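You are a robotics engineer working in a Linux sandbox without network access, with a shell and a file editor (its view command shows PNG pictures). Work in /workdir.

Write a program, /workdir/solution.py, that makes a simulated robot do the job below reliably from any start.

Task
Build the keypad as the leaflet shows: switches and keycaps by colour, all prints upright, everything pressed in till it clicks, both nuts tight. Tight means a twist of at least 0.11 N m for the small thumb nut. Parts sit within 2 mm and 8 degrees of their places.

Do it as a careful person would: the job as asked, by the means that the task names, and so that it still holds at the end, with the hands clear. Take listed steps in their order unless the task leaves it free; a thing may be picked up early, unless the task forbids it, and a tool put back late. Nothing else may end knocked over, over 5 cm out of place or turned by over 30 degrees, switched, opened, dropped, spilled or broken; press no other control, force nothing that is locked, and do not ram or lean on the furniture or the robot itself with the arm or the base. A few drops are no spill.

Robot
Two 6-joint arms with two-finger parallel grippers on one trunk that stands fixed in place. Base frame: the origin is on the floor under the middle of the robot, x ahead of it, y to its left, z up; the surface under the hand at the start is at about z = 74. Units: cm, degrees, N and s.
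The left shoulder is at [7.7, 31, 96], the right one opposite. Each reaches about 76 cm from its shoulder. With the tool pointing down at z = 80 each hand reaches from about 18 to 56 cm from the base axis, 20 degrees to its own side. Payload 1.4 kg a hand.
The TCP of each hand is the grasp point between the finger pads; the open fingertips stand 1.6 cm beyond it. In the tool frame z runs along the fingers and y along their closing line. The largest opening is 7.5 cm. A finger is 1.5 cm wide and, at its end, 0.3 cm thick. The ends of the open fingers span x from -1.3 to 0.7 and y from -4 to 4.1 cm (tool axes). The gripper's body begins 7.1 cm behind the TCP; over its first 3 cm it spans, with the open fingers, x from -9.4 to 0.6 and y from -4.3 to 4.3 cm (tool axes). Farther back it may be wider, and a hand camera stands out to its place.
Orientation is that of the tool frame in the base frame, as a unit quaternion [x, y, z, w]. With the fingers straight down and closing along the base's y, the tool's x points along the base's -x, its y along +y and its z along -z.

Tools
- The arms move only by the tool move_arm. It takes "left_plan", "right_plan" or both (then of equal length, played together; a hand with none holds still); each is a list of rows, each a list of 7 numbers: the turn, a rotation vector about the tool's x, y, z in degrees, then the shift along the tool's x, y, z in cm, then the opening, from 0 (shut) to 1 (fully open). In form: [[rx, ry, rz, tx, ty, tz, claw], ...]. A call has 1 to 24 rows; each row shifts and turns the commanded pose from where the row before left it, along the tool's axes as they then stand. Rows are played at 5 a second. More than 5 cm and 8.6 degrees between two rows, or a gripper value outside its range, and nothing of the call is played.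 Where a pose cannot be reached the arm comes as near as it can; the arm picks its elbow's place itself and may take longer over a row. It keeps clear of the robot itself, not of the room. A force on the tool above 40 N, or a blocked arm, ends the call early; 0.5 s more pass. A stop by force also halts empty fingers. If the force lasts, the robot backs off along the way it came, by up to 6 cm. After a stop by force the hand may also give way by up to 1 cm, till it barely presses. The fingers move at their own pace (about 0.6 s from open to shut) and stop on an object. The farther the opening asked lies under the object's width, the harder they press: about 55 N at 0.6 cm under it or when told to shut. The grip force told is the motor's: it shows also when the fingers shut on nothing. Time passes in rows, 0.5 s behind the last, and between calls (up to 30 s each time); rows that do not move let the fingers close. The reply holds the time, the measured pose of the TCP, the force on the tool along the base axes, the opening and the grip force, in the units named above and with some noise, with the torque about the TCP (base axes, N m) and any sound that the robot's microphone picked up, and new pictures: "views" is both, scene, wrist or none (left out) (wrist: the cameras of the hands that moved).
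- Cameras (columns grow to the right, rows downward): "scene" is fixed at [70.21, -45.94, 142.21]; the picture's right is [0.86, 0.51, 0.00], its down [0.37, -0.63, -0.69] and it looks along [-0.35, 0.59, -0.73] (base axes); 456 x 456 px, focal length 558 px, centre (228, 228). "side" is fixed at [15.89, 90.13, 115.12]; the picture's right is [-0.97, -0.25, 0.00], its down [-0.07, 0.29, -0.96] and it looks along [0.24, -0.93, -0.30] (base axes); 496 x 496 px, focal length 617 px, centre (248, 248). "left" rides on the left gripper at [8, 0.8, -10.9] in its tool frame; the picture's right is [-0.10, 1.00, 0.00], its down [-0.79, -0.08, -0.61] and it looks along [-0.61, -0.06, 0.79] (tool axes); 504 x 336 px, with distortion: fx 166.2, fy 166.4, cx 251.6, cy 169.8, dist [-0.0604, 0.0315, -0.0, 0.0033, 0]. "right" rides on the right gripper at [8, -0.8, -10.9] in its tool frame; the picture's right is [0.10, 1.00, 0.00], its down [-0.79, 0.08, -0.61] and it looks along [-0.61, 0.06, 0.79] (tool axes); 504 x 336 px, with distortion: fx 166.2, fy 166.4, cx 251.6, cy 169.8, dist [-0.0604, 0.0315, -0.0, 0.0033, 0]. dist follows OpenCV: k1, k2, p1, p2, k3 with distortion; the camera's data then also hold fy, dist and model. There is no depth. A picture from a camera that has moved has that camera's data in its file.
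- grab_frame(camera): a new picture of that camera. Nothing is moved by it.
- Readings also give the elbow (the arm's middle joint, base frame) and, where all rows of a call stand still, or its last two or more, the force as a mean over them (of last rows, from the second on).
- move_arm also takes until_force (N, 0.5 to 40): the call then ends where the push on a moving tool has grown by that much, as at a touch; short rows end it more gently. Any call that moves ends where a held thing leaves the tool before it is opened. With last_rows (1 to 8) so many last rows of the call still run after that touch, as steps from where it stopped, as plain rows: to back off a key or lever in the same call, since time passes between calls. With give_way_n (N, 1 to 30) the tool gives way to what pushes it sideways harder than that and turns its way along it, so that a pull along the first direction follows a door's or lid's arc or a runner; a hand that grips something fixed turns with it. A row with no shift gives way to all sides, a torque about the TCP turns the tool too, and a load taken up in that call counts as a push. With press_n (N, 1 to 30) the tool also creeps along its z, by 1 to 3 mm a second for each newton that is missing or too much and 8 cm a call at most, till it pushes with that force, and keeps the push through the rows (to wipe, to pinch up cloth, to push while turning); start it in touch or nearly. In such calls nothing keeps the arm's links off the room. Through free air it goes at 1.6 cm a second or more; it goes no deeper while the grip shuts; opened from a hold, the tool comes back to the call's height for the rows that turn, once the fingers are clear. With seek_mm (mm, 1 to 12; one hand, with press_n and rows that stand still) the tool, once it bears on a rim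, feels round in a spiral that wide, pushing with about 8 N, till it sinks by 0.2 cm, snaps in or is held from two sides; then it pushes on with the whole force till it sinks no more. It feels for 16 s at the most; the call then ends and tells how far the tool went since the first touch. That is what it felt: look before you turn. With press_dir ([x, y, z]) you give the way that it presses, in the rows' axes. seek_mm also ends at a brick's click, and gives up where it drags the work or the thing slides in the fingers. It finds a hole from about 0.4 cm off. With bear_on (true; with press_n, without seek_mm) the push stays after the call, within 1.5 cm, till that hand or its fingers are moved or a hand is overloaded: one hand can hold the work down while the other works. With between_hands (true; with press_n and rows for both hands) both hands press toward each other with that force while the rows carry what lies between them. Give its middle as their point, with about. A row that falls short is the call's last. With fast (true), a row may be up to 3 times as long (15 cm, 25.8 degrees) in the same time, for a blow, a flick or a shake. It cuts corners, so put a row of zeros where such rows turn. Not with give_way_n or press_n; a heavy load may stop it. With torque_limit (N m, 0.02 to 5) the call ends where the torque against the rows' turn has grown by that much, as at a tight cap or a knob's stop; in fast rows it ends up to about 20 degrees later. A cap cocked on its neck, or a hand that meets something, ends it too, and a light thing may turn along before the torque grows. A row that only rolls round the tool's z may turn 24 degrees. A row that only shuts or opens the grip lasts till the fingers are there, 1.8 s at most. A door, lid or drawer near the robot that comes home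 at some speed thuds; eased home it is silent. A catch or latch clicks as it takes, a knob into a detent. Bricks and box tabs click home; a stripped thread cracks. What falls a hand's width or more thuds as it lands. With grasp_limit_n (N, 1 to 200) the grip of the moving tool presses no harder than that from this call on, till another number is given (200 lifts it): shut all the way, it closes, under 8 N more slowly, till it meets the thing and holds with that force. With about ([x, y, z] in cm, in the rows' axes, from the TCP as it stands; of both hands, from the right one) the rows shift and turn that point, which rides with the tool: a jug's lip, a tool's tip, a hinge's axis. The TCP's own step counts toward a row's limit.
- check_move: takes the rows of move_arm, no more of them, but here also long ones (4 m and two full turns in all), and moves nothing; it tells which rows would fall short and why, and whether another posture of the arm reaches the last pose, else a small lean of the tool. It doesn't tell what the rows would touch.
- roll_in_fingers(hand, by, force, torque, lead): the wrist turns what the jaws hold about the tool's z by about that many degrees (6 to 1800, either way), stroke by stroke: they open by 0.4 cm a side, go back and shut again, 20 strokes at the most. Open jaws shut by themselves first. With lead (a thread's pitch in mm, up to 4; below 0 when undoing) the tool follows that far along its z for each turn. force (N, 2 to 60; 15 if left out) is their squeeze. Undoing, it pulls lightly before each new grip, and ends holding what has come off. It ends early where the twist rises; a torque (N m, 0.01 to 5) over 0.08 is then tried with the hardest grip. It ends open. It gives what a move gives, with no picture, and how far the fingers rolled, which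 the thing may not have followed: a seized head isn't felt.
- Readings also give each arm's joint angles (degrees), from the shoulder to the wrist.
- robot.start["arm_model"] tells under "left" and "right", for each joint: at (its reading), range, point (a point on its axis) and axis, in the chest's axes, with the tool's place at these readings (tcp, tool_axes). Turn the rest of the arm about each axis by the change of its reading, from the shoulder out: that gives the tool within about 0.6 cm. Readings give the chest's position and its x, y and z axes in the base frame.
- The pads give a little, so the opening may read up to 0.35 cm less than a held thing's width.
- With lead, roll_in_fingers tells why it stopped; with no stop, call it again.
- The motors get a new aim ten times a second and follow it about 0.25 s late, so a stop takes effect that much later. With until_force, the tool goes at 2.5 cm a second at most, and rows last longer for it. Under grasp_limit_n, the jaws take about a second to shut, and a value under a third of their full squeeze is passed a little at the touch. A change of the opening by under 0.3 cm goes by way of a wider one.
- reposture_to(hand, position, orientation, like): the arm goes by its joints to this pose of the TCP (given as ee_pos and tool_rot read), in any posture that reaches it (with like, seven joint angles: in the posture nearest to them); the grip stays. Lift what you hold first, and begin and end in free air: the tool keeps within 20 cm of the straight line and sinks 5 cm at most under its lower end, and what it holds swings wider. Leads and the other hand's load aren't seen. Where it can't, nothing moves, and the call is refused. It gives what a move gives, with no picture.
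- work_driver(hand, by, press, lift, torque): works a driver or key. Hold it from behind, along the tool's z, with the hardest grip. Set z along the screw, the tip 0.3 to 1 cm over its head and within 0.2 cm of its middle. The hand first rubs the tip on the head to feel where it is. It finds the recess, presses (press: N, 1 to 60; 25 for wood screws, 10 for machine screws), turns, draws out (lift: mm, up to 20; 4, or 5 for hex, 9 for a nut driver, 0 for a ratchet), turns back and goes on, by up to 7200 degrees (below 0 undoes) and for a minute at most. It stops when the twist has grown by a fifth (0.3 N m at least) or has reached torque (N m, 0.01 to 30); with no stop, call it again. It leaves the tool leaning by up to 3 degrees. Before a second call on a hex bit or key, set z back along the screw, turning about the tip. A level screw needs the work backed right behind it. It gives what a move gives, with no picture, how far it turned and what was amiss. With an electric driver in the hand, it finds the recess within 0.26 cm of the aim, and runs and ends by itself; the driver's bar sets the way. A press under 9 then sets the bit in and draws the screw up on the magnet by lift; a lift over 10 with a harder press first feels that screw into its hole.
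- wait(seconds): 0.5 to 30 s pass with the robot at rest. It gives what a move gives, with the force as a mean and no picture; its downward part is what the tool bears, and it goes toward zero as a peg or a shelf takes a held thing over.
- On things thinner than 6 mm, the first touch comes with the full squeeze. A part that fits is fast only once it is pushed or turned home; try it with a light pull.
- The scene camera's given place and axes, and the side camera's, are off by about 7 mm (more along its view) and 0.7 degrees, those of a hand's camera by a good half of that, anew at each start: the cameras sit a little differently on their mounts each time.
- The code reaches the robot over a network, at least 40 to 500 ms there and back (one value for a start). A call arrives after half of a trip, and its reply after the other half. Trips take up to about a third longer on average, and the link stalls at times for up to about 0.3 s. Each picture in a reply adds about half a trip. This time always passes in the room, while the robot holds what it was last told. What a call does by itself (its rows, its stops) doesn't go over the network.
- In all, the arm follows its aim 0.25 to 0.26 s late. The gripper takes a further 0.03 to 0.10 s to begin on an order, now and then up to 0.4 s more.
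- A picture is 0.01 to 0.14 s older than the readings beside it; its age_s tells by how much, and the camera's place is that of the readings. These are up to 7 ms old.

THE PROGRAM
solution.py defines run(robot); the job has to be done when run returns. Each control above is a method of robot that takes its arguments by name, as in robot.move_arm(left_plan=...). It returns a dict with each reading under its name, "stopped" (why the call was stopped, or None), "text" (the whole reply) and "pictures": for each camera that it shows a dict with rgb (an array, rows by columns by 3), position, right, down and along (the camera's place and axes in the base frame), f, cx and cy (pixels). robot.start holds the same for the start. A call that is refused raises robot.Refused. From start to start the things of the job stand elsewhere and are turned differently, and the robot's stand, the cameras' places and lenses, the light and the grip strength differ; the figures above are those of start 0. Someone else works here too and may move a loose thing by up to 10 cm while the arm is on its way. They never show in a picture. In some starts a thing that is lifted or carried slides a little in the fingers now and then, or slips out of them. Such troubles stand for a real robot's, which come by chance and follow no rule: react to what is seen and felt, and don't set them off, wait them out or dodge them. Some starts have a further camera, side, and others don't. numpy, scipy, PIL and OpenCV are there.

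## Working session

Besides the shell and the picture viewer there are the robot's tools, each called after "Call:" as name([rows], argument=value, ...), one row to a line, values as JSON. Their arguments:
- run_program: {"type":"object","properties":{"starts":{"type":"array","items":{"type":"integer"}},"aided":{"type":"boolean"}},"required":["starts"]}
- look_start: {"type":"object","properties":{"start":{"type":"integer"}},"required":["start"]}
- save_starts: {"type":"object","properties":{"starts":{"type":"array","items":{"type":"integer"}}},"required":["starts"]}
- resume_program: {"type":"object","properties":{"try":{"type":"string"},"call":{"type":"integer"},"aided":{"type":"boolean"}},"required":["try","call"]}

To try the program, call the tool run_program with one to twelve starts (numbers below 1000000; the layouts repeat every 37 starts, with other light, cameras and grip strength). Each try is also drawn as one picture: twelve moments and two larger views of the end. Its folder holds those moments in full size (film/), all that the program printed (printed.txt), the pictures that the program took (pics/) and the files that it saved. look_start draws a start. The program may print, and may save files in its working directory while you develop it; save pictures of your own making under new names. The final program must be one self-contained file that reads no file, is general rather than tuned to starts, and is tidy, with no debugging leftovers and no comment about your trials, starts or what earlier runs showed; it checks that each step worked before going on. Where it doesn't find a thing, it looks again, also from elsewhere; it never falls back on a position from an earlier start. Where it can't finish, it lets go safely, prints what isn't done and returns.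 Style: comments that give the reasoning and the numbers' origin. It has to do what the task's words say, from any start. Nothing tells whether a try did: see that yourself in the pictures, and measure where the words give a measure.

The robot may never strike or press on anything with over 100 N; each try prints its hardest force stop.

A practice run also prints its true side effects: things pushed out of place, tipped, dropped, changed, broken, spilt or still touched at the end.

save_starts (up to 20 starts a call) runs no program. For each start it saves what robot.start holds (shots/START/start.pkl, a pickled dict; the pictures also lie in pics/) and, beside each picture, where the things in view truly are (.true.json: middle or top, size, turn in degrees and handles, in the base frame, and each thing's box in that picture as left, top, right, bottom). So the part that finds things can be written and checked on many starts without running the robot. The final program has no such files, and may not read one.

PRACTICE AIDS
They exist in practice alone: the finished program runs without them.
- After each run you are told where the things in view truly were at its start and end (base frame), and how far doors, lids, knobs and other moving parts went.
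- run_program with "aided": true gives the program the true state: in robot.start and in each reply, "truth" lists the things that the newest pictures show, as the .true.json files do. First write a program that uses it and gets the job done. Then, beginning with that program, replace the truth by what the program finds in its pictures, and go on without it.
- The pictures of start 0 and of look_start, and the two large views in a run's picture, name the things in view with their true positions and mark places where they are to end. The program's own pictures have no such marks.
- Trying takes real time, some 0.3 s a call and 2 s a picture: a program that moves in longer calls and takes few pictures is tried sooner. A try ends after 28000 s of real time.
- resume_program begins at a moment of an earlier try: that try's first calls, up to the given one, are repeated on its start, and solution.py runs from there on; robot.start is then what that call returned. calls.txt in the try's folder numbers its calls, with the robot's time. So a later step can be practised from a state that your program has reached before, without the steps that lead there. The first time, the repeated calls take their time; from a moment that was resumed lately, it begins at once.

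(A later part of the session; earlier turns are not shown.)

```bash
cd /workdir; wc -l src/*.py exp/*.py; cat build.sh; cat src/i_job.py
```

```text
   106 src/a_geom.py
    88 src/b_shapes.py
    93 src/c_parts.py
   151 src/d_shot.py
   266 src/e_arm.py
   205 src/f_world.py
   204 src/fa_find.py
    68 src/fb_terrain.py
   180 src/g_plan.py
   204 src/h_bench.py
   540 src/i_job.py
    16 exp/b1.py
    50 exp/base.py
    34 exp/d1.py
    16 exp/dbg.py
    38 exp/dev.py
    19 exp/e1.py
    28 exp/e2.py
    28 exp/e3.py
     2 exp/k1.py
     2 exp/k2.py
    23 exp/kin.py
    80 exp/p0.py
    20 exp/p1.py
    18 exp/p2.py
    18 exp/p3.py
    36 exp/p4.py
    19 exp/p5.py
    19 exp/p6.py
    71 exp/p7.py
    17 exp/p7a.py
    81 exp/p8.py
    32 exp/p9.py
    22 exp/q1.py
    72 exp/x1.py
    30 exp/x2.py
    39 exp/x3.py
    40 exp/x4.py
  2975 total
#!/bin/bash
# dev build: ./build.sh [extra files]; final build: ./build.sh final
cd /workdir
if [ "$1" = final ]; then cat $(ls src/*.py | LC_ALL=C sort) | grep -v '#D$' > solution.py
else cat $(ls src/*.py | LC_ALL=C sort) exp/dbg.py exp/dev.py "$@" > solution.py; fi
python -m py_compile solution.py


# ---------------------------------------------------------------- the job

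# The leaflet's steps: what goes where.
STEPS = [('board', 'green', (0, 0)), ('plate', 'white', (0, 0)), *[('nut', 'brass', place) for place in STUDS],
         ('display', 'navy', WINDOWS['display']), ('controller', 'purple', WINDOWS['controller']),
         *[(kind, colour, place) for kind in ('switch', 'cap') for colour, place in zip(KEY_COLOURS, KEYS)],
         *[('knob', 'black', place) for place in SHAFTS]]


SINK = 0.1              # cm by which the soft arm reads too low under the push of a tap


class Hold:
    """A part in a hand. `pose` is the part's, print upright, in tool axes."""

    def __init__(self, grasp, thing, pose):
        self.grasp, self.arm, self.thing, self.pose = grasp, grasp.arm, thing, pose
        self.spec = SPECS[thing.kind]

    @property
    def firm(self):
        return -0.45 < self.arm.opening - self.grasp.width < 0.2    # the pads give by up to 0.35 cm

    @property
    def corners(self):
        return self.pose(self.thing.shape.corners())

    def fit(self, shot):
        """The part's pose in a picture. The pads fix all but its place between them and its turn about
        their closing line; a wide fit is believed only if it explains clearly more. A small part's
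        size tells too little of its distance, so its height in the jaws is left to be felt."""
        shot = copy.copy(shot)
        shot.pose = self.arm.mount
        if self.thing.kind not in LONG_PARTS:
            near, wide = [0.02, 0.015, 0.03, 0.3, 0.05, 0.03], [0.04, 0.12, 0.05, 0.4, 0.06, 0.03]
        else:
            near = [0.02, 0.04, 0.03, 0.3, 0.05, 0.12]
            wide = [0.15, 0.15, 0.1, 0.4, 0.3, 0.4] if self.grasp.rough else [0.04, 0.12, 0.05, 0.4, 0.06, 0.3]
        best, pads = Fit([shot], self.thing.shape, self.pose, near, 4.5), Pose([0, 0, TIP - 0.3])
        first = best  #D
        for swing in (0, -10, 10, -20, 20, -30, 30):
            if not swing or best.share < 0.55:
                fit = Fit([shot], self.thing.shape, pads * Pose(R=about_y(swing)) * pads.inv() * self.pose, wide, 9)
                if fit.count > 1.2 * best.count + 5:
                    best = fit
        d = best.pose.minus(self.pose); say('  in hand', 'WIDE' if best is not first else '', float(first.share), float(best.share), best.count, np.degrees(d[:3]), d[3:])  #D
        return best


class Hole:
    """What is known of where a hole truly is, as odds for its offset from where the pictures put it."""

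    OFFSETS = np.moveaxis(np.mgrid[-0.45:0.46:0.025, -0.45:0.46:0.025], 0, -1)

    def __init__(self, play):
        far = np.linalg.norm(self.OFFSETS, axis=2)
        self.play, self.odds = play, np.exp(-0.5 * (far / 0.08) ** 2) + 0.05 * np.exp(-0.5 * (far / 0.2) ** 2)

    def missed(self, offset):
        self.odds *= 1 - 0.8 * np.exp(-(np.linalg.norm(self.OFFSETS - offset[:2], axis=2) / self.play) ** 4)

    def found(self, offset):
        self.odds = np.exp(-0.5 * (np.linalg.norm(self.OFFSETS - offset[:2], axis=2) / 0.1) ** 2)

    @property
    def best(self):
        """Where to aim, as taps scatter by 0.07 cm."""
        odds = ndimage.gaussian_filter(self.odds, 0.07 / 0.025)
        return np.r_[self.OFFSETS[np.unravel_index(np.argmax(odds), odds.shape)], 0]


class Tapper:
    """Taps a held part on the rim of its hole. Only the shoulder's joint lifts and drops it: the others
    stay put by their friction, so the taps land within a millimetre of each other."""

    def __init__(self, hold, goal):
        """goal: the tool's pose with the part over the hole, at the rim's height."""
        self.hold, self.arm, self.goal, self.target = hold, hold.arm, goal, None
        self.arm.move(goal.raised(0.7), pace=1)
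        self.command = self.arm.reach(goal)
        self.drop = np.eye(6)[1] / -self.arm.chain.forward(self.command)[1][5, 1]     # degrees for 1 cm down

    def tap(self, aim):
        """Tap at an offset from the goal. Returns the offset at which the tool has landed."""
        arm, target = self.arm, self.goal.moved(aim)
        # 0.5 cm up and 0.6 cm down, each with the joint's friction on top.
        up, down = -0.5 * self.drop - 0.7 * np.eye(6)[1], 0.6 * self.drop + 0.8 * np.eye(6)[1]
        lifted = self.command + up
        if self.target and norm((target.p - self.target.p)[:2]) < 0.3:
            miss = 0.4 * self.target.minus(arm.tool) + target.minus(self.target)
            self.command = self.command + arm.correction(miss * [1, 1, 1, 1, 1, 0])
        else:
            for gain in (0.9, 0.6):     # a long step is measured in the air
                arm.play([self.command + up] * 2)
                miss = target.minus(arm.tool)
                if norm(miss[3:5]) > 2:
                    raise Trouble(f'something holds the {self.hold.thing.name} back')
                self.command = self.command + gain * arm.correction(miss)
        self.target = target
        if not arm.play([lifted, *np.linspace(self.command + up, self.command + down, 4)]) or not self.hold.firm:
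            raise Trouble(f'the {self.hold.thing.name} has slipped')
        return arm.tool.p - self.goal.p

    def follow_ray(self, height):
        """A part that touches too high or too low lies elsewhere on the camera's line of sight."""
        ray = self.goal.R @ (self.hold.pose.p - self.arm.mount.p)
        shift = ray / ray[2] * height
        self.goal, self.hold.pose = self.goal.moved(shift), self.hold.pose.moved(-shift @ self.goal.R)
        self.command = self.command - height * self.drop


# A part with a catch, once it is on the keypad: its seat, and the grasp that put it there.
Seated = namedtuple('Seated', 'thing seat grasp')


class Job(Bench):

    def __init__(self, robot):
        super().__init__(robot)
        self.hold, self.todo, self.seated = None, list(STEPS), []

    @property
    def loose(self):
        """How many of the parts on the keypad are not held by their catch."""
        return len(self.seated) - self.ear.snaps + self.ear.pops

    def build(self):
        self.survey()
        for kind, colour, place in STEPS:
            if skip(self, kind, colour): continue  #D
            self.attempt(kind, colour, place)
            self.todo.pop(0)

    def attempt(self, kind, colour, place):
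        try:
            self.install(kind, colour, Pose([*place, SPECS[kind].seat]))
            if kind == 'nut' and not skip(self, 'screw', colour):
                self.screw(place)
        except (Trouble, NotFound) as trouble:
            say('GAVE UP', kind, colour, trouble)
            print('GAVE UP', kind, colour)
            if kind in LONG_PARTS: raise

    def install(self, kind, colour, seat):
        """Bring one part to its seat on the keypad, trying anew after whatever goes wrong."""
        for _ in range(8):
            try:
                self.find('base', None, self.pad.pose.p)
                target = self.pad.pose * seat
                thing = self.find(kind, colour, target.p)
                say('PART', thing.name, ps(thing.pose), 'votes', thing.votes, clock(self))  #D
                grasp, pose, final = Planner(self, thing).plan(target)
                turned_seat = self.pad.pose.inv() * pose
                self.pick(thing, grasp)
                if final:
                    return self.insert(turned_seat)
                self.set_down(pose)
            except Trouble as trouble:
                say('  TROUBLE', trouble, clock(self))  #D
                reason = trouble
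                self.recover()
        raise Trouble(f'the {colour} {kind} would not go in: {reason}')

    def recover(self):
        """Get the hand into free air, and put back on the table what it still holds."""
        arm, hold = self.busy, self.hold
        if arm and arm.tool.p[2] < CRUISE - 3:
            arm.shift([0, 0, 2.5], pace=1)
        if hold and arm.opening > 0.3:
            spot = Planner(self, hold.thing).spot(hold.grasp)
            with suppress(Trouble):
                self.set_down(spot or hold.thing.upright)
        if self.hold:
            self.wanted.append((hold.thing.kind, hold.thing.colour))
            self.clues[:0] = [arm.tool.p, hold.thing.pose.p]
            self.hold = None

    def lower(self, arm, goal):
        """Bring the fingers down to a pose. Friction holds the joints back, so the miss is taken out step by
        step. It would take a centimetre of command to turn them round, so from too low they come anew."""
        offset = np.zeros(6)
        for k in range(5):
            start = arm.chain.forward(arm.reach(goal))[0].nudged(offset)
            arm.follow(between(arm.aim, start.raised(1.5), 2) + [start.raised(0.6)])
            for gain in (0.8, 0.7, 0.7, 0.7, 0.7):
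                miss = goal.minus(arm.tool)
                if gain < 0.8 and miss[5] > -0.08 - 0.02 * k:
                    break
                arm.shift(miss * [1, 1, 1, 1, 1, gain], pace=1)
            miss = goal.minus(arm.tool)
            say('  lowered', k, np.degrees(miss[:3]), miss[3:])  #D
            if miss[5] < -0.5:
                raise Trouble('a finger stands on something')
            if miss[5] < 0.1 + 0.03 * k and norm(miss[3:5]) < 0.22 + 0.04 * k:
                return
            offset += (arm.aim.minus(start) + 0.5 * miss) * [1, 1, 1, 1, 1, 0] + np.eye(6)[5] * max(0, miss[5])
        raise Trouble('the fingers do not come to their place')

    def pick(self, thing, grasp):
        arm, planned = grasp.arm, thing.upright
        thing.failures.append(grasp.key)
        self.travel(arm, grasp.at(planned).raised(HOVER), grasp.opening)
        shot, shown = self.look(arm, thing)
        if not (grasp.blind(planned) or self.confirm(thing, shot, shown)):
            raise Trouble(f'the {thing.name} is not where it was')
        if norm(thing.upright.minus(planned)[:3]) > 0.5:
            thing.failures.pop()
            raise Trouble(f'the print of the {thing.name} points another way')
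        goal = grasp.at(thing.upright)
        on_table = goal(hand_points(grasp.opening))[:, 2].min() < TABLE + 0.1
        self.lower(arm, goal.raised(0.3 * on_table))
        if on_table:
            arm.press(goal.p[2], 3)
        # The jaws centre the part and line it up with their pads.
        seen, usual = arm.tool.inv() * thing.upright, grasp.tool.inv()
        hold = Hold(grasp, thing, Pose([seen.p[0], usual.p[1], seen.p[2]], usual.R))
        arm.grip(0, grasp_limit_n=200)
        say('  grip', arm.opening, 'table' if on_table else '', 'off', seen.p - usual.p, 'F', arm.force)  #D
        if not hold.firm:
            arm.grip(grasp.opening)
            thing.sure = False
            raise Trouble(f'the jaws did not close on the {thing.name} as they should')
        self.hold = hold
        self.world.drop(thing)
        self.wanted.remove((thing.kind, thing.colour))
        arm.move(goal.raised(HOVER), pace=1.5)
        if grasp.blind(planned):
            self.travel(arm, goal.moved([9, 0, 5]), load=hold.corners)
        self.check_hold(self.look(arm, load=self.load)[0])
        if thing.kind in LONG_PARTS:
            self.covered.append(thing.pose.p)   # it may have lain on other parts
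        thing.failures.pop()

    @property
    def load(self):
        """The held part, as something that hides others."""
        return self.hold.thing.shape.hiding().at(self.hold.arm.tool * self.hold.pose)

    def check_hold(self, shot):
        """Measure the held part in a picture that has the bare table behind it."""
        hold = self.hold
        fit = hold.fit(shot) if hold.firm else None
        shown = fit and fit.share > 0.42
        if shown:
            hold.pose = fit.pose
        if not shown or np.degrees(norm(hold.pose.minus(hold.grasp.tool.inv())[:3])) > 12:
            raise Trouble(f'the {hold.thing.name} has slipped')

    def carry(self, pose):
        """Take the held part to a pose."""
        self.travel(self.hold.arm, pose * self.hold.pose.inv(), load=self.hold.corners)
        if not self.hold.firm:
            raise Trouble(f'the {self.hold.thing.name} has slipped')

    def let_go(self):
        arm = self.hold.arm
        linger(self, arm, 'pressed')  #D
        arm.ease()
        linger(self, arm, 'eased')  #D
        arm.grip(self.hold.grasp.width + 0.9)
        linger(self, arm, 'opened')  #D
        arm.rise(HOVER)
        self.hold = None

    def put_back(self, thing, pose):
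        """List a part among those that lie about again."""
        thing.pose, thing.votes, thing.failures = pose, np.roll(thing.votes, -np.argmax(thing.votes)), []
        self.wanted.append((thing.kind, thing.colour))
        self.world.add(thing)

    def set_down(self, pose):
        hold, arm = self.hold, self.hold.arm
        goal = pose * hold.pose.inv()
        if not arm.solve(goal.raised(HOVER))[0]:
            goal = hold.grasp.at(pose)      # the table will turn a part that hangs askew back
        self.travel(arm, goal.raised(HOVER), load=hold.corners)
        arm.move(goal.raised(0.5), pace=1.5)
        arm.press(goal.p[2], 2.5)
        left = arm.tool * hold.pose
        say('  set down', ps(left), clock(self))  #D
        self.let_go()
        self.put_back(hold.thing, standing(*left.p[:2], left.yaw, pose.p[2]))

    def insert(self, seat):
        """Put the held part into its seat, which is given in the keypad's axes."""
        hold, arm, spec = self.hold, self.hold.arm, self.hold.spec
        long, hole = hold.thing.kind in LONG_PARTS, Hole(spec.play)
        rim = seat.raised(spec.rim - spec.seat)
        aside, rounds = long, 0
        while rounds < 3:
            if aside:
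                self.carry(self.beside(rim, long))
                self.check_hold(self.look_at_pad())
            self.carry(self.pad.pose * rim.raised(1.2))
            if not long:
                shot = self.look_at_pad()
                if not aside and norm(hold.fit(shot).pose.p - hold.pose.p) > 0.15:
                    aside = True
                    continue
            if self.feel(rim, hole):
                return self.finish(seat)
            arm.rise(2)
            aside, rounds = True, rounds + 1
        raise Trouble(f'the {hold.thing.name} finds no hole')

    def beside(self, pose, whole):
        """A pose for the held part beside the keypad, where it hides none of it and has the bare table
        behind it. With `whole`, the camera is to have both ends of the keypad in its picture."""
        arm, tool = self.hold.arm, pose * self.hold.pose.inv()
        across = 7.5 * np.sign(self.pad.pose.inv()(arm.shoulder)[1]) - pose.p[1]
        tools = [arm.leant(self.pad.pose * tool.moved([along * np.sign(tool.R[0, 0]), across, 2.5])) for along in (0, 2, 4, 6)]
        ends = self.pad.pose(np.array([(-8.9, 0, 2), (8.9, 0, 2)]))
        best = tools[0]
        for further in tools[1:] if whole else ():
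            seen = (best * arm.mount).inv()(ends)
            if min(seen[:, 1] / seen[:, 2]) > -0.9 or not (arm.solve(further)[0] and self.allows(arm, further)):
                break
            best = further
        return best * self.hold.pose

    def look_at_pad(self):
        shot, shown = self.look(self.hold.arm, self.pad, self.load)
        say('  pad', ps(self.pad.pose), shot.long.get('base'), 'slip', np.degrees(shot.slip[:3]), shot.slip[3:], clock(self))  #D
        if not shown:
            self.world.drop(self.pad)
            self.clues.insert(0, self.pad.pose.p)
            raise Trouble('the keypad is not where it was')
        return shot

    def feel(self, rim, hole):
        """Tap the held part about till it goes in. rim: its pose on the hole's rim, in the keypad's axes."""
        hold, kind, snaps = self.hold, self.hold.thing.kind, self.ear.snaps
        long, step = kind in LONG_PARTS, 0.11 if kind == 'cap' else 0.15        # a cap sinks by 0.19 cm only
        # The fit of a held long part is 0.1 cm off along the line of sight, as measured against the studs.
        tapper = Tapper(hold, self.pad.pose * rim * hold.pose.inv() * Pose([0.1 * long, 0, 0]))
        # A first tap is meant to miss, and tells the rim's height. If it lands low it may have hit all the
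        # same, and a second one follows. A cap goes to the side where it has no neighbour yet.
        misses = list(np.array([(0, -0.35, 0), (0.35, 0, 0)])[::-1 if kind == 'cap' else 1] @ self.pad.pose.R.T)
        level, landings = -0.45, []
        for _ in range(14):
            landed = tapper.tap(misses[0] if misses else hole.best)
            say('   ref' if misses else '   tap', 'aim', (tapper.target.p - tapper.goal.p)[:2], 'at', landed, 'F', float(hold.arm.force[2]), heard(hold.arm))  #D
            TAPS.append((hold.thing.name, hold.arm.name, tapper.goal.p, tapper.goal.R, hold.arm.tool.minus(tapper.goal), self.pad.pose.R, bool(misses) and not landings, hold.pose.p, hold.arm.mount.p))  #D
            if landed[2] < level - step and self.press_in(tapper.goal.p[2] + level, snaps):
                TAPS.append('in')  #D
                return True
            if not misses:
                hole.missed(landed)
                continue
            landings.append(landed)
            misses = misses[1:] if landed[2] < -SINK - step else []
            if not misses:
                low, level = min(landings, key=lambda p: p[2]), max(p[2] for p in landings)
                if low[2] < level - step:
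                    hole.found(low)
                elif long:
                    level = min(level, 0.3)
                else:
                    height = np.clip(level + SINK, -0.4, 0.4)
                    tapper.follow_ray(height)
                    level -= height
        return False

    def press_in(self, rim, snaps):
        """Press lightly. The part is in if it clicks, or if the tool gets most of the way down from the rim."""
        arm, depth = self.hold.arm, self.hold.spec.rim - self.hold.spec.seat
        arm.press(max(rim - depth, arm.tool.p[2] - 1), 6)
        say('   press sunk', float(rim - arm.tool.p[2]), 'of', depth, 'F', arm.force, heard(arm))  #D
        return self.ear.snaps > snaps or rim - arm.tool.p[2] > 0.6 * depth

    def finish(self, seat):
        """Let go of a part that is in, see that it is home, and make it one with the keypad."""
        thing, arm, grasp = self.hold.thing, self.hold.arm, self.hold.grasp
        d = (arm.tool * self.hold.pose).minus(self.pad.pose * seat); say('  IN', thing.name, arm.name, 'residual', d[3:] @ arm.tool.R, d[3:] @ self.pad.pose.R, clock(self))  #D
        felt = self.pad.pose.inv()((arm.tool * self.hold.pose).p)
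        self.let_go()
        shape = thing.shape.at(seat)
        if thing.kind in LONG_PARTS:
            self.check_level(arm, thing, seat)
            self.pad.colour = thing.colour
            self.pad.shape = shape + (self.pad.shape if thing.kind == 'board' else self.pad.shape.hiding())
        else:
            self.pad.shape += shape.hiding()
            if thing.kind != 'nut':
                self.seated.append(Seated(thing, seat, grasp))
                if self.loose:
                    self.poke(self.seated[-1], felt - seat.p)
        after(self, arm, thing, seat)  #D

    def poke(self, part, offset=None):
        """Press on a part with the shut fingertips till it clicks. Out of the jaws it finds its own middle.
        offset: where the hand has just felt the part, from its seat."""
        arm, snaps = part.grasp.arm, self.ear.snaps

        def on_top():
            pose = self.pad.pose * part.seat.moved(np.zeros(3) if offset is None else offset * [1, 1, 0])
            R, top = part.grasp.at(pose).R, pose([0, 0, part.thing.shape.corners()[:, 2].max()])
            return Pose(top - R @ [0.15 - np.clip(1.5 * R[2, 0], -0.35, 0.35), 0, TIP], R)      # by the tip's lower end
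        if offset is None:
            self.travel(arm, arm.leant(on_top().raised(HOVER)))
            self.look(arm, self.pad)
        goal = on_top()
        arm.grip(0)
        self.lower(arm, goal.raised(0.6))
        for force in (8, 14, 20):
            arm.press(goal.p[2], force)
            say('   poke', force, part.thing.name, goal.minus(arm.tool)[3:], 'F', arm.force, heard(arm), clock(self))  #D
            if self.ear.snaps > snaps:
                break
        linger(self, arm, 'pressed')  #D
        arm.ease()
        linger(self, arm, 'eased')  #D
        arm.rise(HOVER)

    def check_level(self, arm, thing, seat):
        """Board and plate make no click, so a picture has to show that they are down on both studs.
        On a stud's tip they would be 1.3 cm higher there."""
        pose = self.pad.pose * seat
        shot = self.look(arm, load=thing.shape.hiding().at(pose))[0]
        fits = [Fit([shot], thing.shape, pose * Pose([0, 0, 0.65 * abs(ends)], about_y(5 * ends)), [0.05, 0.1, 0.05, 0.4, 0.4, 0.5], 6)
                for ends in (0, -1, 1)]
        fit = max(fits, key=lambda fit: fit.count * (1.2 if fit is fits[0] else 1))
        studs = np.c_[STUDS, [0, 0]]
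        off = fit.pose(studs) - pose(studs)
        say('  level', [f.count for f in fits], float(fit.share), off.ravel())  #D
        if fit.share < 0.3 or np.linalg.norm(off, axis=1).max() > 0.7:
            self.put_back(thing, fit.pose)
            raise Trouble(f'the {thing.name} does not lie flat on its studs')

    def stroke(self, nut):
        """The longest row of grasps, clockwise, through which one hand can turn a nut."""
        planner, rows = Planner(self, Thing('nut', nut, 'brass')), []
        planner.others = []
        for arm, lean in product(self.arms, (0, 8, 16, 24, 32)):
            ahead = round(arm.bearing(nut.p) - nut.yaw)
            grasps = [Grasp(arm, planner.spec.handle, ahead + heading, lean) for heading in range(120, -121, -8)]
            for fine, row in groupby(grasps, lambda grasp: planner.strain(grasp, nut) < 3.5):
                rows += [list(row)] if fine else []
        for row in sorted(rows, key=lambda row: -len(row) / (1 + row[0].lean / 25)):
            for part in (row, row[len(row) // 3:], row[:-len(row) // 3]):
                tools = [grasp.at(nut) for grasp in (part[0], part[len(part) // 2], part[-1])]
                if len(part) > 4 and self.allows(part[0].arm, tools[0].raised(HOVER), *tools):
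                    return part
        raise Trouble('no hand can turn the nut')

    def screw(self, place, turned=0):
        """Run a nut down its stud, stroke by stroke, and tighten it. turned: the degrees that it is down already."""
        seat = Pose([*place, 2.65])     # halfway down; the fingers keep this height throughout
        for _ in range(8):
            grasps = self.stroke(self.pad.pose * seat)
            arm, opening = grasps[0].arm, grasps[0].opening
            say('SCREW', arm.name, grasps[0].lean, len(grasps) * 8, clock(self))  #D
            self.travel(arm, grasps[0].at(self.pad.pose * seat).raised(HOVER), opening)
            self.look(arm, self.pad)
            # In motion the joints' friction no longer bears the arm, and it sags by 0.3 cm.
            nut, offset = self.pad.pose * seat, np.array([0, 0, 0.3])
            path = [arm.reach(grasp.at(nut)) for grasp in grasps]
            free = [arm.chain.forward(joints)[0] for joints in path]
            pressing = [arm.chain.forward(joints + arm.lead(joints, 3))[0] for joints in path]
            self.lower(arm, grasps[0].at(nut))
            while turned < 4000:
                # The thread has 6 turns. For the first 5 a light grip, which slips at 0.12 N m, allows speed.
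                gently = turned > 1800
                arm.grip(0, grasp_limit_n=200 if gently else 20)
                if abs(arm.opening - 1.5) > 0.3:
                    raise Trouble('the nut is not on its stud')
                poses = [pose.moved(offset) for pose in pressing]
                if gently:
                    poses = [half for a, b in zip(poses, poses[1:]) for half in (a.nudged(b.minus(a) / 2), b)]
                    if not arm.follow(poses, torque_limit=0.2):
                        break
                elif not arm.follow(poses, fast=True):
                    break
                turned += 8 * (len(grasps) - 1)
                miss = grasps[-1].at(nut).minus(arm.tool); say('   turned', turned, 'w', arm.opening, miss[3:], float(np.degrees(miss[2])), 'T', arm.reply[arm.name + '_torque'], heard(arm), clock(self))  #D
                arm.claw = opening / FULL_OPENING
                arm.follow([free[-1].moved(offset)] * 2)
                arm.follow([pose.moved(offset) for pose in free[::-2] + free[:1]], fast=True)
                miss = grasps[0].at(nut).p - arm.tool.p
                say('   back', miss, 'offset', offset)  #D
                if norm(miss[:2]) > 0.45:
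                    break       # a finger has brushed the shaft next to the nut: look again
                offset = np.clip(offset + 0.6 * miss, -0.6, 0.6)
                if abs(miss[2]) > 0.25:
                    arm.follow([free[0].moved(offset)])
            say('  stopped', turned, arm.reply['stopped'], 'T', arm.reply[arm.name + '_torque'], heard(arm), clock(self))  #D
            tight = 'torque' in str(arm.reply['stopped']) and self.twist(arm, nut, opening)
            arm.grip(opening)
            arm.rise(HOVER)
            after(self, arm, None, seat)  #D
            if tight:
                return
        raise Trouble('the nut does not get tight')

    def slacken(self, place):
        """Turn a nut back by a quarter turn, which frees the plate under it."""
        seat = Pose([*place, 2.65])
        grasps = self.stroke(self.pad.pose * seat)
        arm, grasps = grasps[0].arm, grasps[max(0, len(grasps) // 2 - 6):][:12][::-1]
        self.travel(arm, grasps[0].at(self.pad.pose * seat).raised(HOVER), grasps[0].opening)
        self.look(arm, self.pad)
        path = [arm.reach(grasp.at(self.pad.pose * seat)) for grasp in grasps]
        self.lower(arm, grasps[0].at(self.pad.pose * seat))
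        arm.grip(0, grasp_limit_n=200)
        arm.play([joints + arm.lead(joints, 5) for joints in path])
        arm.ease()
        arm.grip(grasps[0].opening)
        arm.rise(HOVER)
        after(self, arm, None, seat)  #D

    def twist(self, arm, nut, opening):
        """Take a new grip and twist slowly: a tight nut stops the wrist again at once."""
        start, axis = arm.aim, Pose(arm.aim(arm.tool.inv()(nut.p)))
        back = 16 if wrap(np.degrees(np.arctan2(-start.R[0, 1], start.R[1, 1])) - arm.bearing(start.p)) < 0 else 0
        turns = [axis * Pose(R=about_z(angle)) * axis.inv() * start for angle in range(back, back - 21, -2)]
        arm.grip(opening)
        arm.follow(turns[:1])
        arm.grip(0)
        arm.follow(turns, torque_limit=0.2)
        say('  twist', arm.reply['stopped'], 'T', arm.reply[arm.name + '_torque'], 'at', float(np.degrees(arm.read.minus(start)[2])), heard(arm))  #D
        return 'torque' in str(arm.reply['stopped'])


def run(robot):
    robot = Counted(robot)  #D
    job = Job(robot)
    try:
        job.build()
    except (Trouble, NotFound) as trouble:
        print(f'Not finished: {trouble}. Still to do:', ', '.join(f'{colour} {kind}' for kind, colour, _ in job.todo))
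    except TimeUp:  #D
        say('TIME UP'); print('TIME UP'); return  #D
    except Exception as error:  #D
        import traceback; say('CRASH', traceback.format_exc()); print('CRASH', repr(error)[:100])  #D
    finally:  #D
        dump(job)  #D
    if job.busy:
        job.park(job.busy)
```

```bash
cd /workdir; cat exp/dev.py exp/dbg.py; cat tools/ed.py
```

```text
LIMIT=3000
class TimeUp(BaseException): pass
def linger(job,arm,tag): pass
class Counted:
    def __init__(s,r): s.r=r; s.n=0; s.start=r.start; s.Refused=r.Refused; s.truth=r.start.get('truth'); s.time=0
    def __getattr__(s,k):
        f=getattr(s.r,k)
        def g(**kw):
            if time.time()-T0>LIMIT: raise TimeUp()
            rep=f(**kw); s.n+=1; s.time=rep.get('time_s',s.time)
            if rep.get('truth'): s.truth=rep['truth']
            x=[l for l in rep['text'].split('\n') if not l.startswith(('left_','right_','time','chest','truth','stops so'))and l and l not in('taken','every row is in reach') and 'joints allow' not in l]
            if x: open('texts.txt','a').write(f"{s.n} {s.time} {k} {x}"[:600]+'\n')
            if rep.get('stopped') or k!='check_move' and 'out of reach' in rep['text']: say('  !!',s.n,x)
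            return rep
        return g
SHOTS=[]; TAPS=[]; T0=time.time(); START=int(os.getcwd().split('start')[-1]) if 'start' in os.getcwd() else 0
def clock(job): r=job.arms[0].robot; return f'[n {r.n} t {r.time:.0f} real {time.time()-T0:.0f} cpu {time.process_time():.0f} loose {job.loose}]'
def heard(arm): return ' '.join(l for l in arm.reply['text'].split('\n') if 'heard' in l)
def P2(P): return (P.p.copy(),P.R.copy())
def keep(job,shot,fits):
    a=shot.arm; h=getattr(job,'hold',None)
    SHOTS.append(dict(n=a.robot.n,arm=a.name,png=cv2.imencode('.png',shot.rgb.astype(np.uint8))[1],pose=P2(shot.pose),mount=P2(a.mount),read=P2(shot.read),joints=shot.joints,slip=shot.slip,errors=a.errors.copy(),table=a.table_colour,
        opening=shot.opening,focal=shot.focal,centre=shot.centre,lens=shot.lens,things=[(t.kind,t.colour,*P2(t.pose),t.votes.copy(),[round(f.share,2) for s,u,f in fits if u is t and s is shot]) for t in job.world.things],
        hold=h and (h.thing.kind,h.thing.colour,*P2(h.pose)),placed=list(PLACED),truth=a.robot.truth))
    if len(SHOTS)%10==0: dump(job)
PLACED=[]
def dump(job):
    pickle.dump(dict(shots=SHOTS,taps=TAPS,bound=job.terrain.bound,model={k:job.arms[0].robot.start[k] for k in('arm_model','chest position','chest axes')}),open('dev.pkl','wb'))
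def after(job,arm,thing,seat):
    if thing: PLACED.append((thing.kind,thing.colour,*P2(seat)))
    if not arm.robot.truth: return
    job.look(arm,job.pad); T=arm.robot.truth; B=[t for t in T if t['name']=='keypad base']
    if B:
        B=standing(*B[0]['centre'][:2],B[0]['yaw']); rel=[(t['name'],B.inv()(t['centre'])[:2].round(1).tolist(),round(t['foot_top_z'][0]-74,2),round(wrap(t['yaw']-B.yaw)),t['tilt']) for t in T[1:] if norm(B.inv()(t['centre'])[:2]-seat.p[:2])<1 and (thing is None and 'nut' in t['name'] or thing and kind_of(t['name'])==thing.kind)]
        say('  TRUTH',rel,'base',B.p[:2],round(B.yaw))
SKIP=lambda kind,colour:False
def skip(job,kind,colour): return SKIP(kind,colour)
import pickle,time,os
np.set_printoptions(precision=2, suppress=True, linewidth=170)
def kind_of(name):
    for k,w in(('base','base'),('board','board'),('plate','plate'),('nut','nut'),('knob','knob'),('display','display'),('controller','controller'),('switch','key switch'),('cap','keycap')):
        if w in name: return k
def draw(shot,items,sc=2,crop=None):
    im=cv2.resize(shot.rgb[:,:,::-1].astype(np.uint8),None,fx=sc,fy=sc,interpolation=cv2.INTER_CUBIC)
    for sh,pose,*col in items:
        s=sh.seen_from(pose.inv()(shot.pose.p)); u=shot.project(pose(s[:,:3]))
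        for a in u[shot.clear(u)]: cv2.circle(im,tuple(np.round((a+0.5)*sc-0.5).astype(int)),0 if sc<4 else 1,col[0] if col else(255,0,255),-1)
    return im if crop is None else im[crop[1]*sc:crop[3]*sc,crop[0]*sc:crop[2]*sc]
def truth_things(T):
    return [Thing(kind_of(t['name']),standing(*t['centre'][:2],t['yaw'],t['foot_top_z'][0]),t['name'].split()[0] if 'key' in t['name'].split()[1][:3] else None) for t in T if kind_of(t['name'])]
def say(*a):
    open('log.txt','a').write(' '.join(f'{x:.2f}' if isinstance(x,float) else str(x) for x in a)+'\n')
def ps(P): return f'[{P.p[0]:.2f} {P.p[1]:.2f} {P.p[2]:.2f} yaw {P.yaw:.1f} tilt {P.tilt:.1f}]'
def sub(f,a,b):
    f='/workdir/'+f; s=open(f).read(); assert s.count(a)==1,(f,s.count(a),a[:80]); open(f,'w').write(s.replace(a,b))
def cut(f,start,end,b):
    """replace from `start` up to (not including) `end`"""
    f='/workdir/'+f; s=open(f).read(); assert s.count(start)==1,(f,s.count(start),start); i=s.index(start); j=s.index(end,i+1) if end else len(s); open(f,'w').write(s[:i]+b+s[j:])
```

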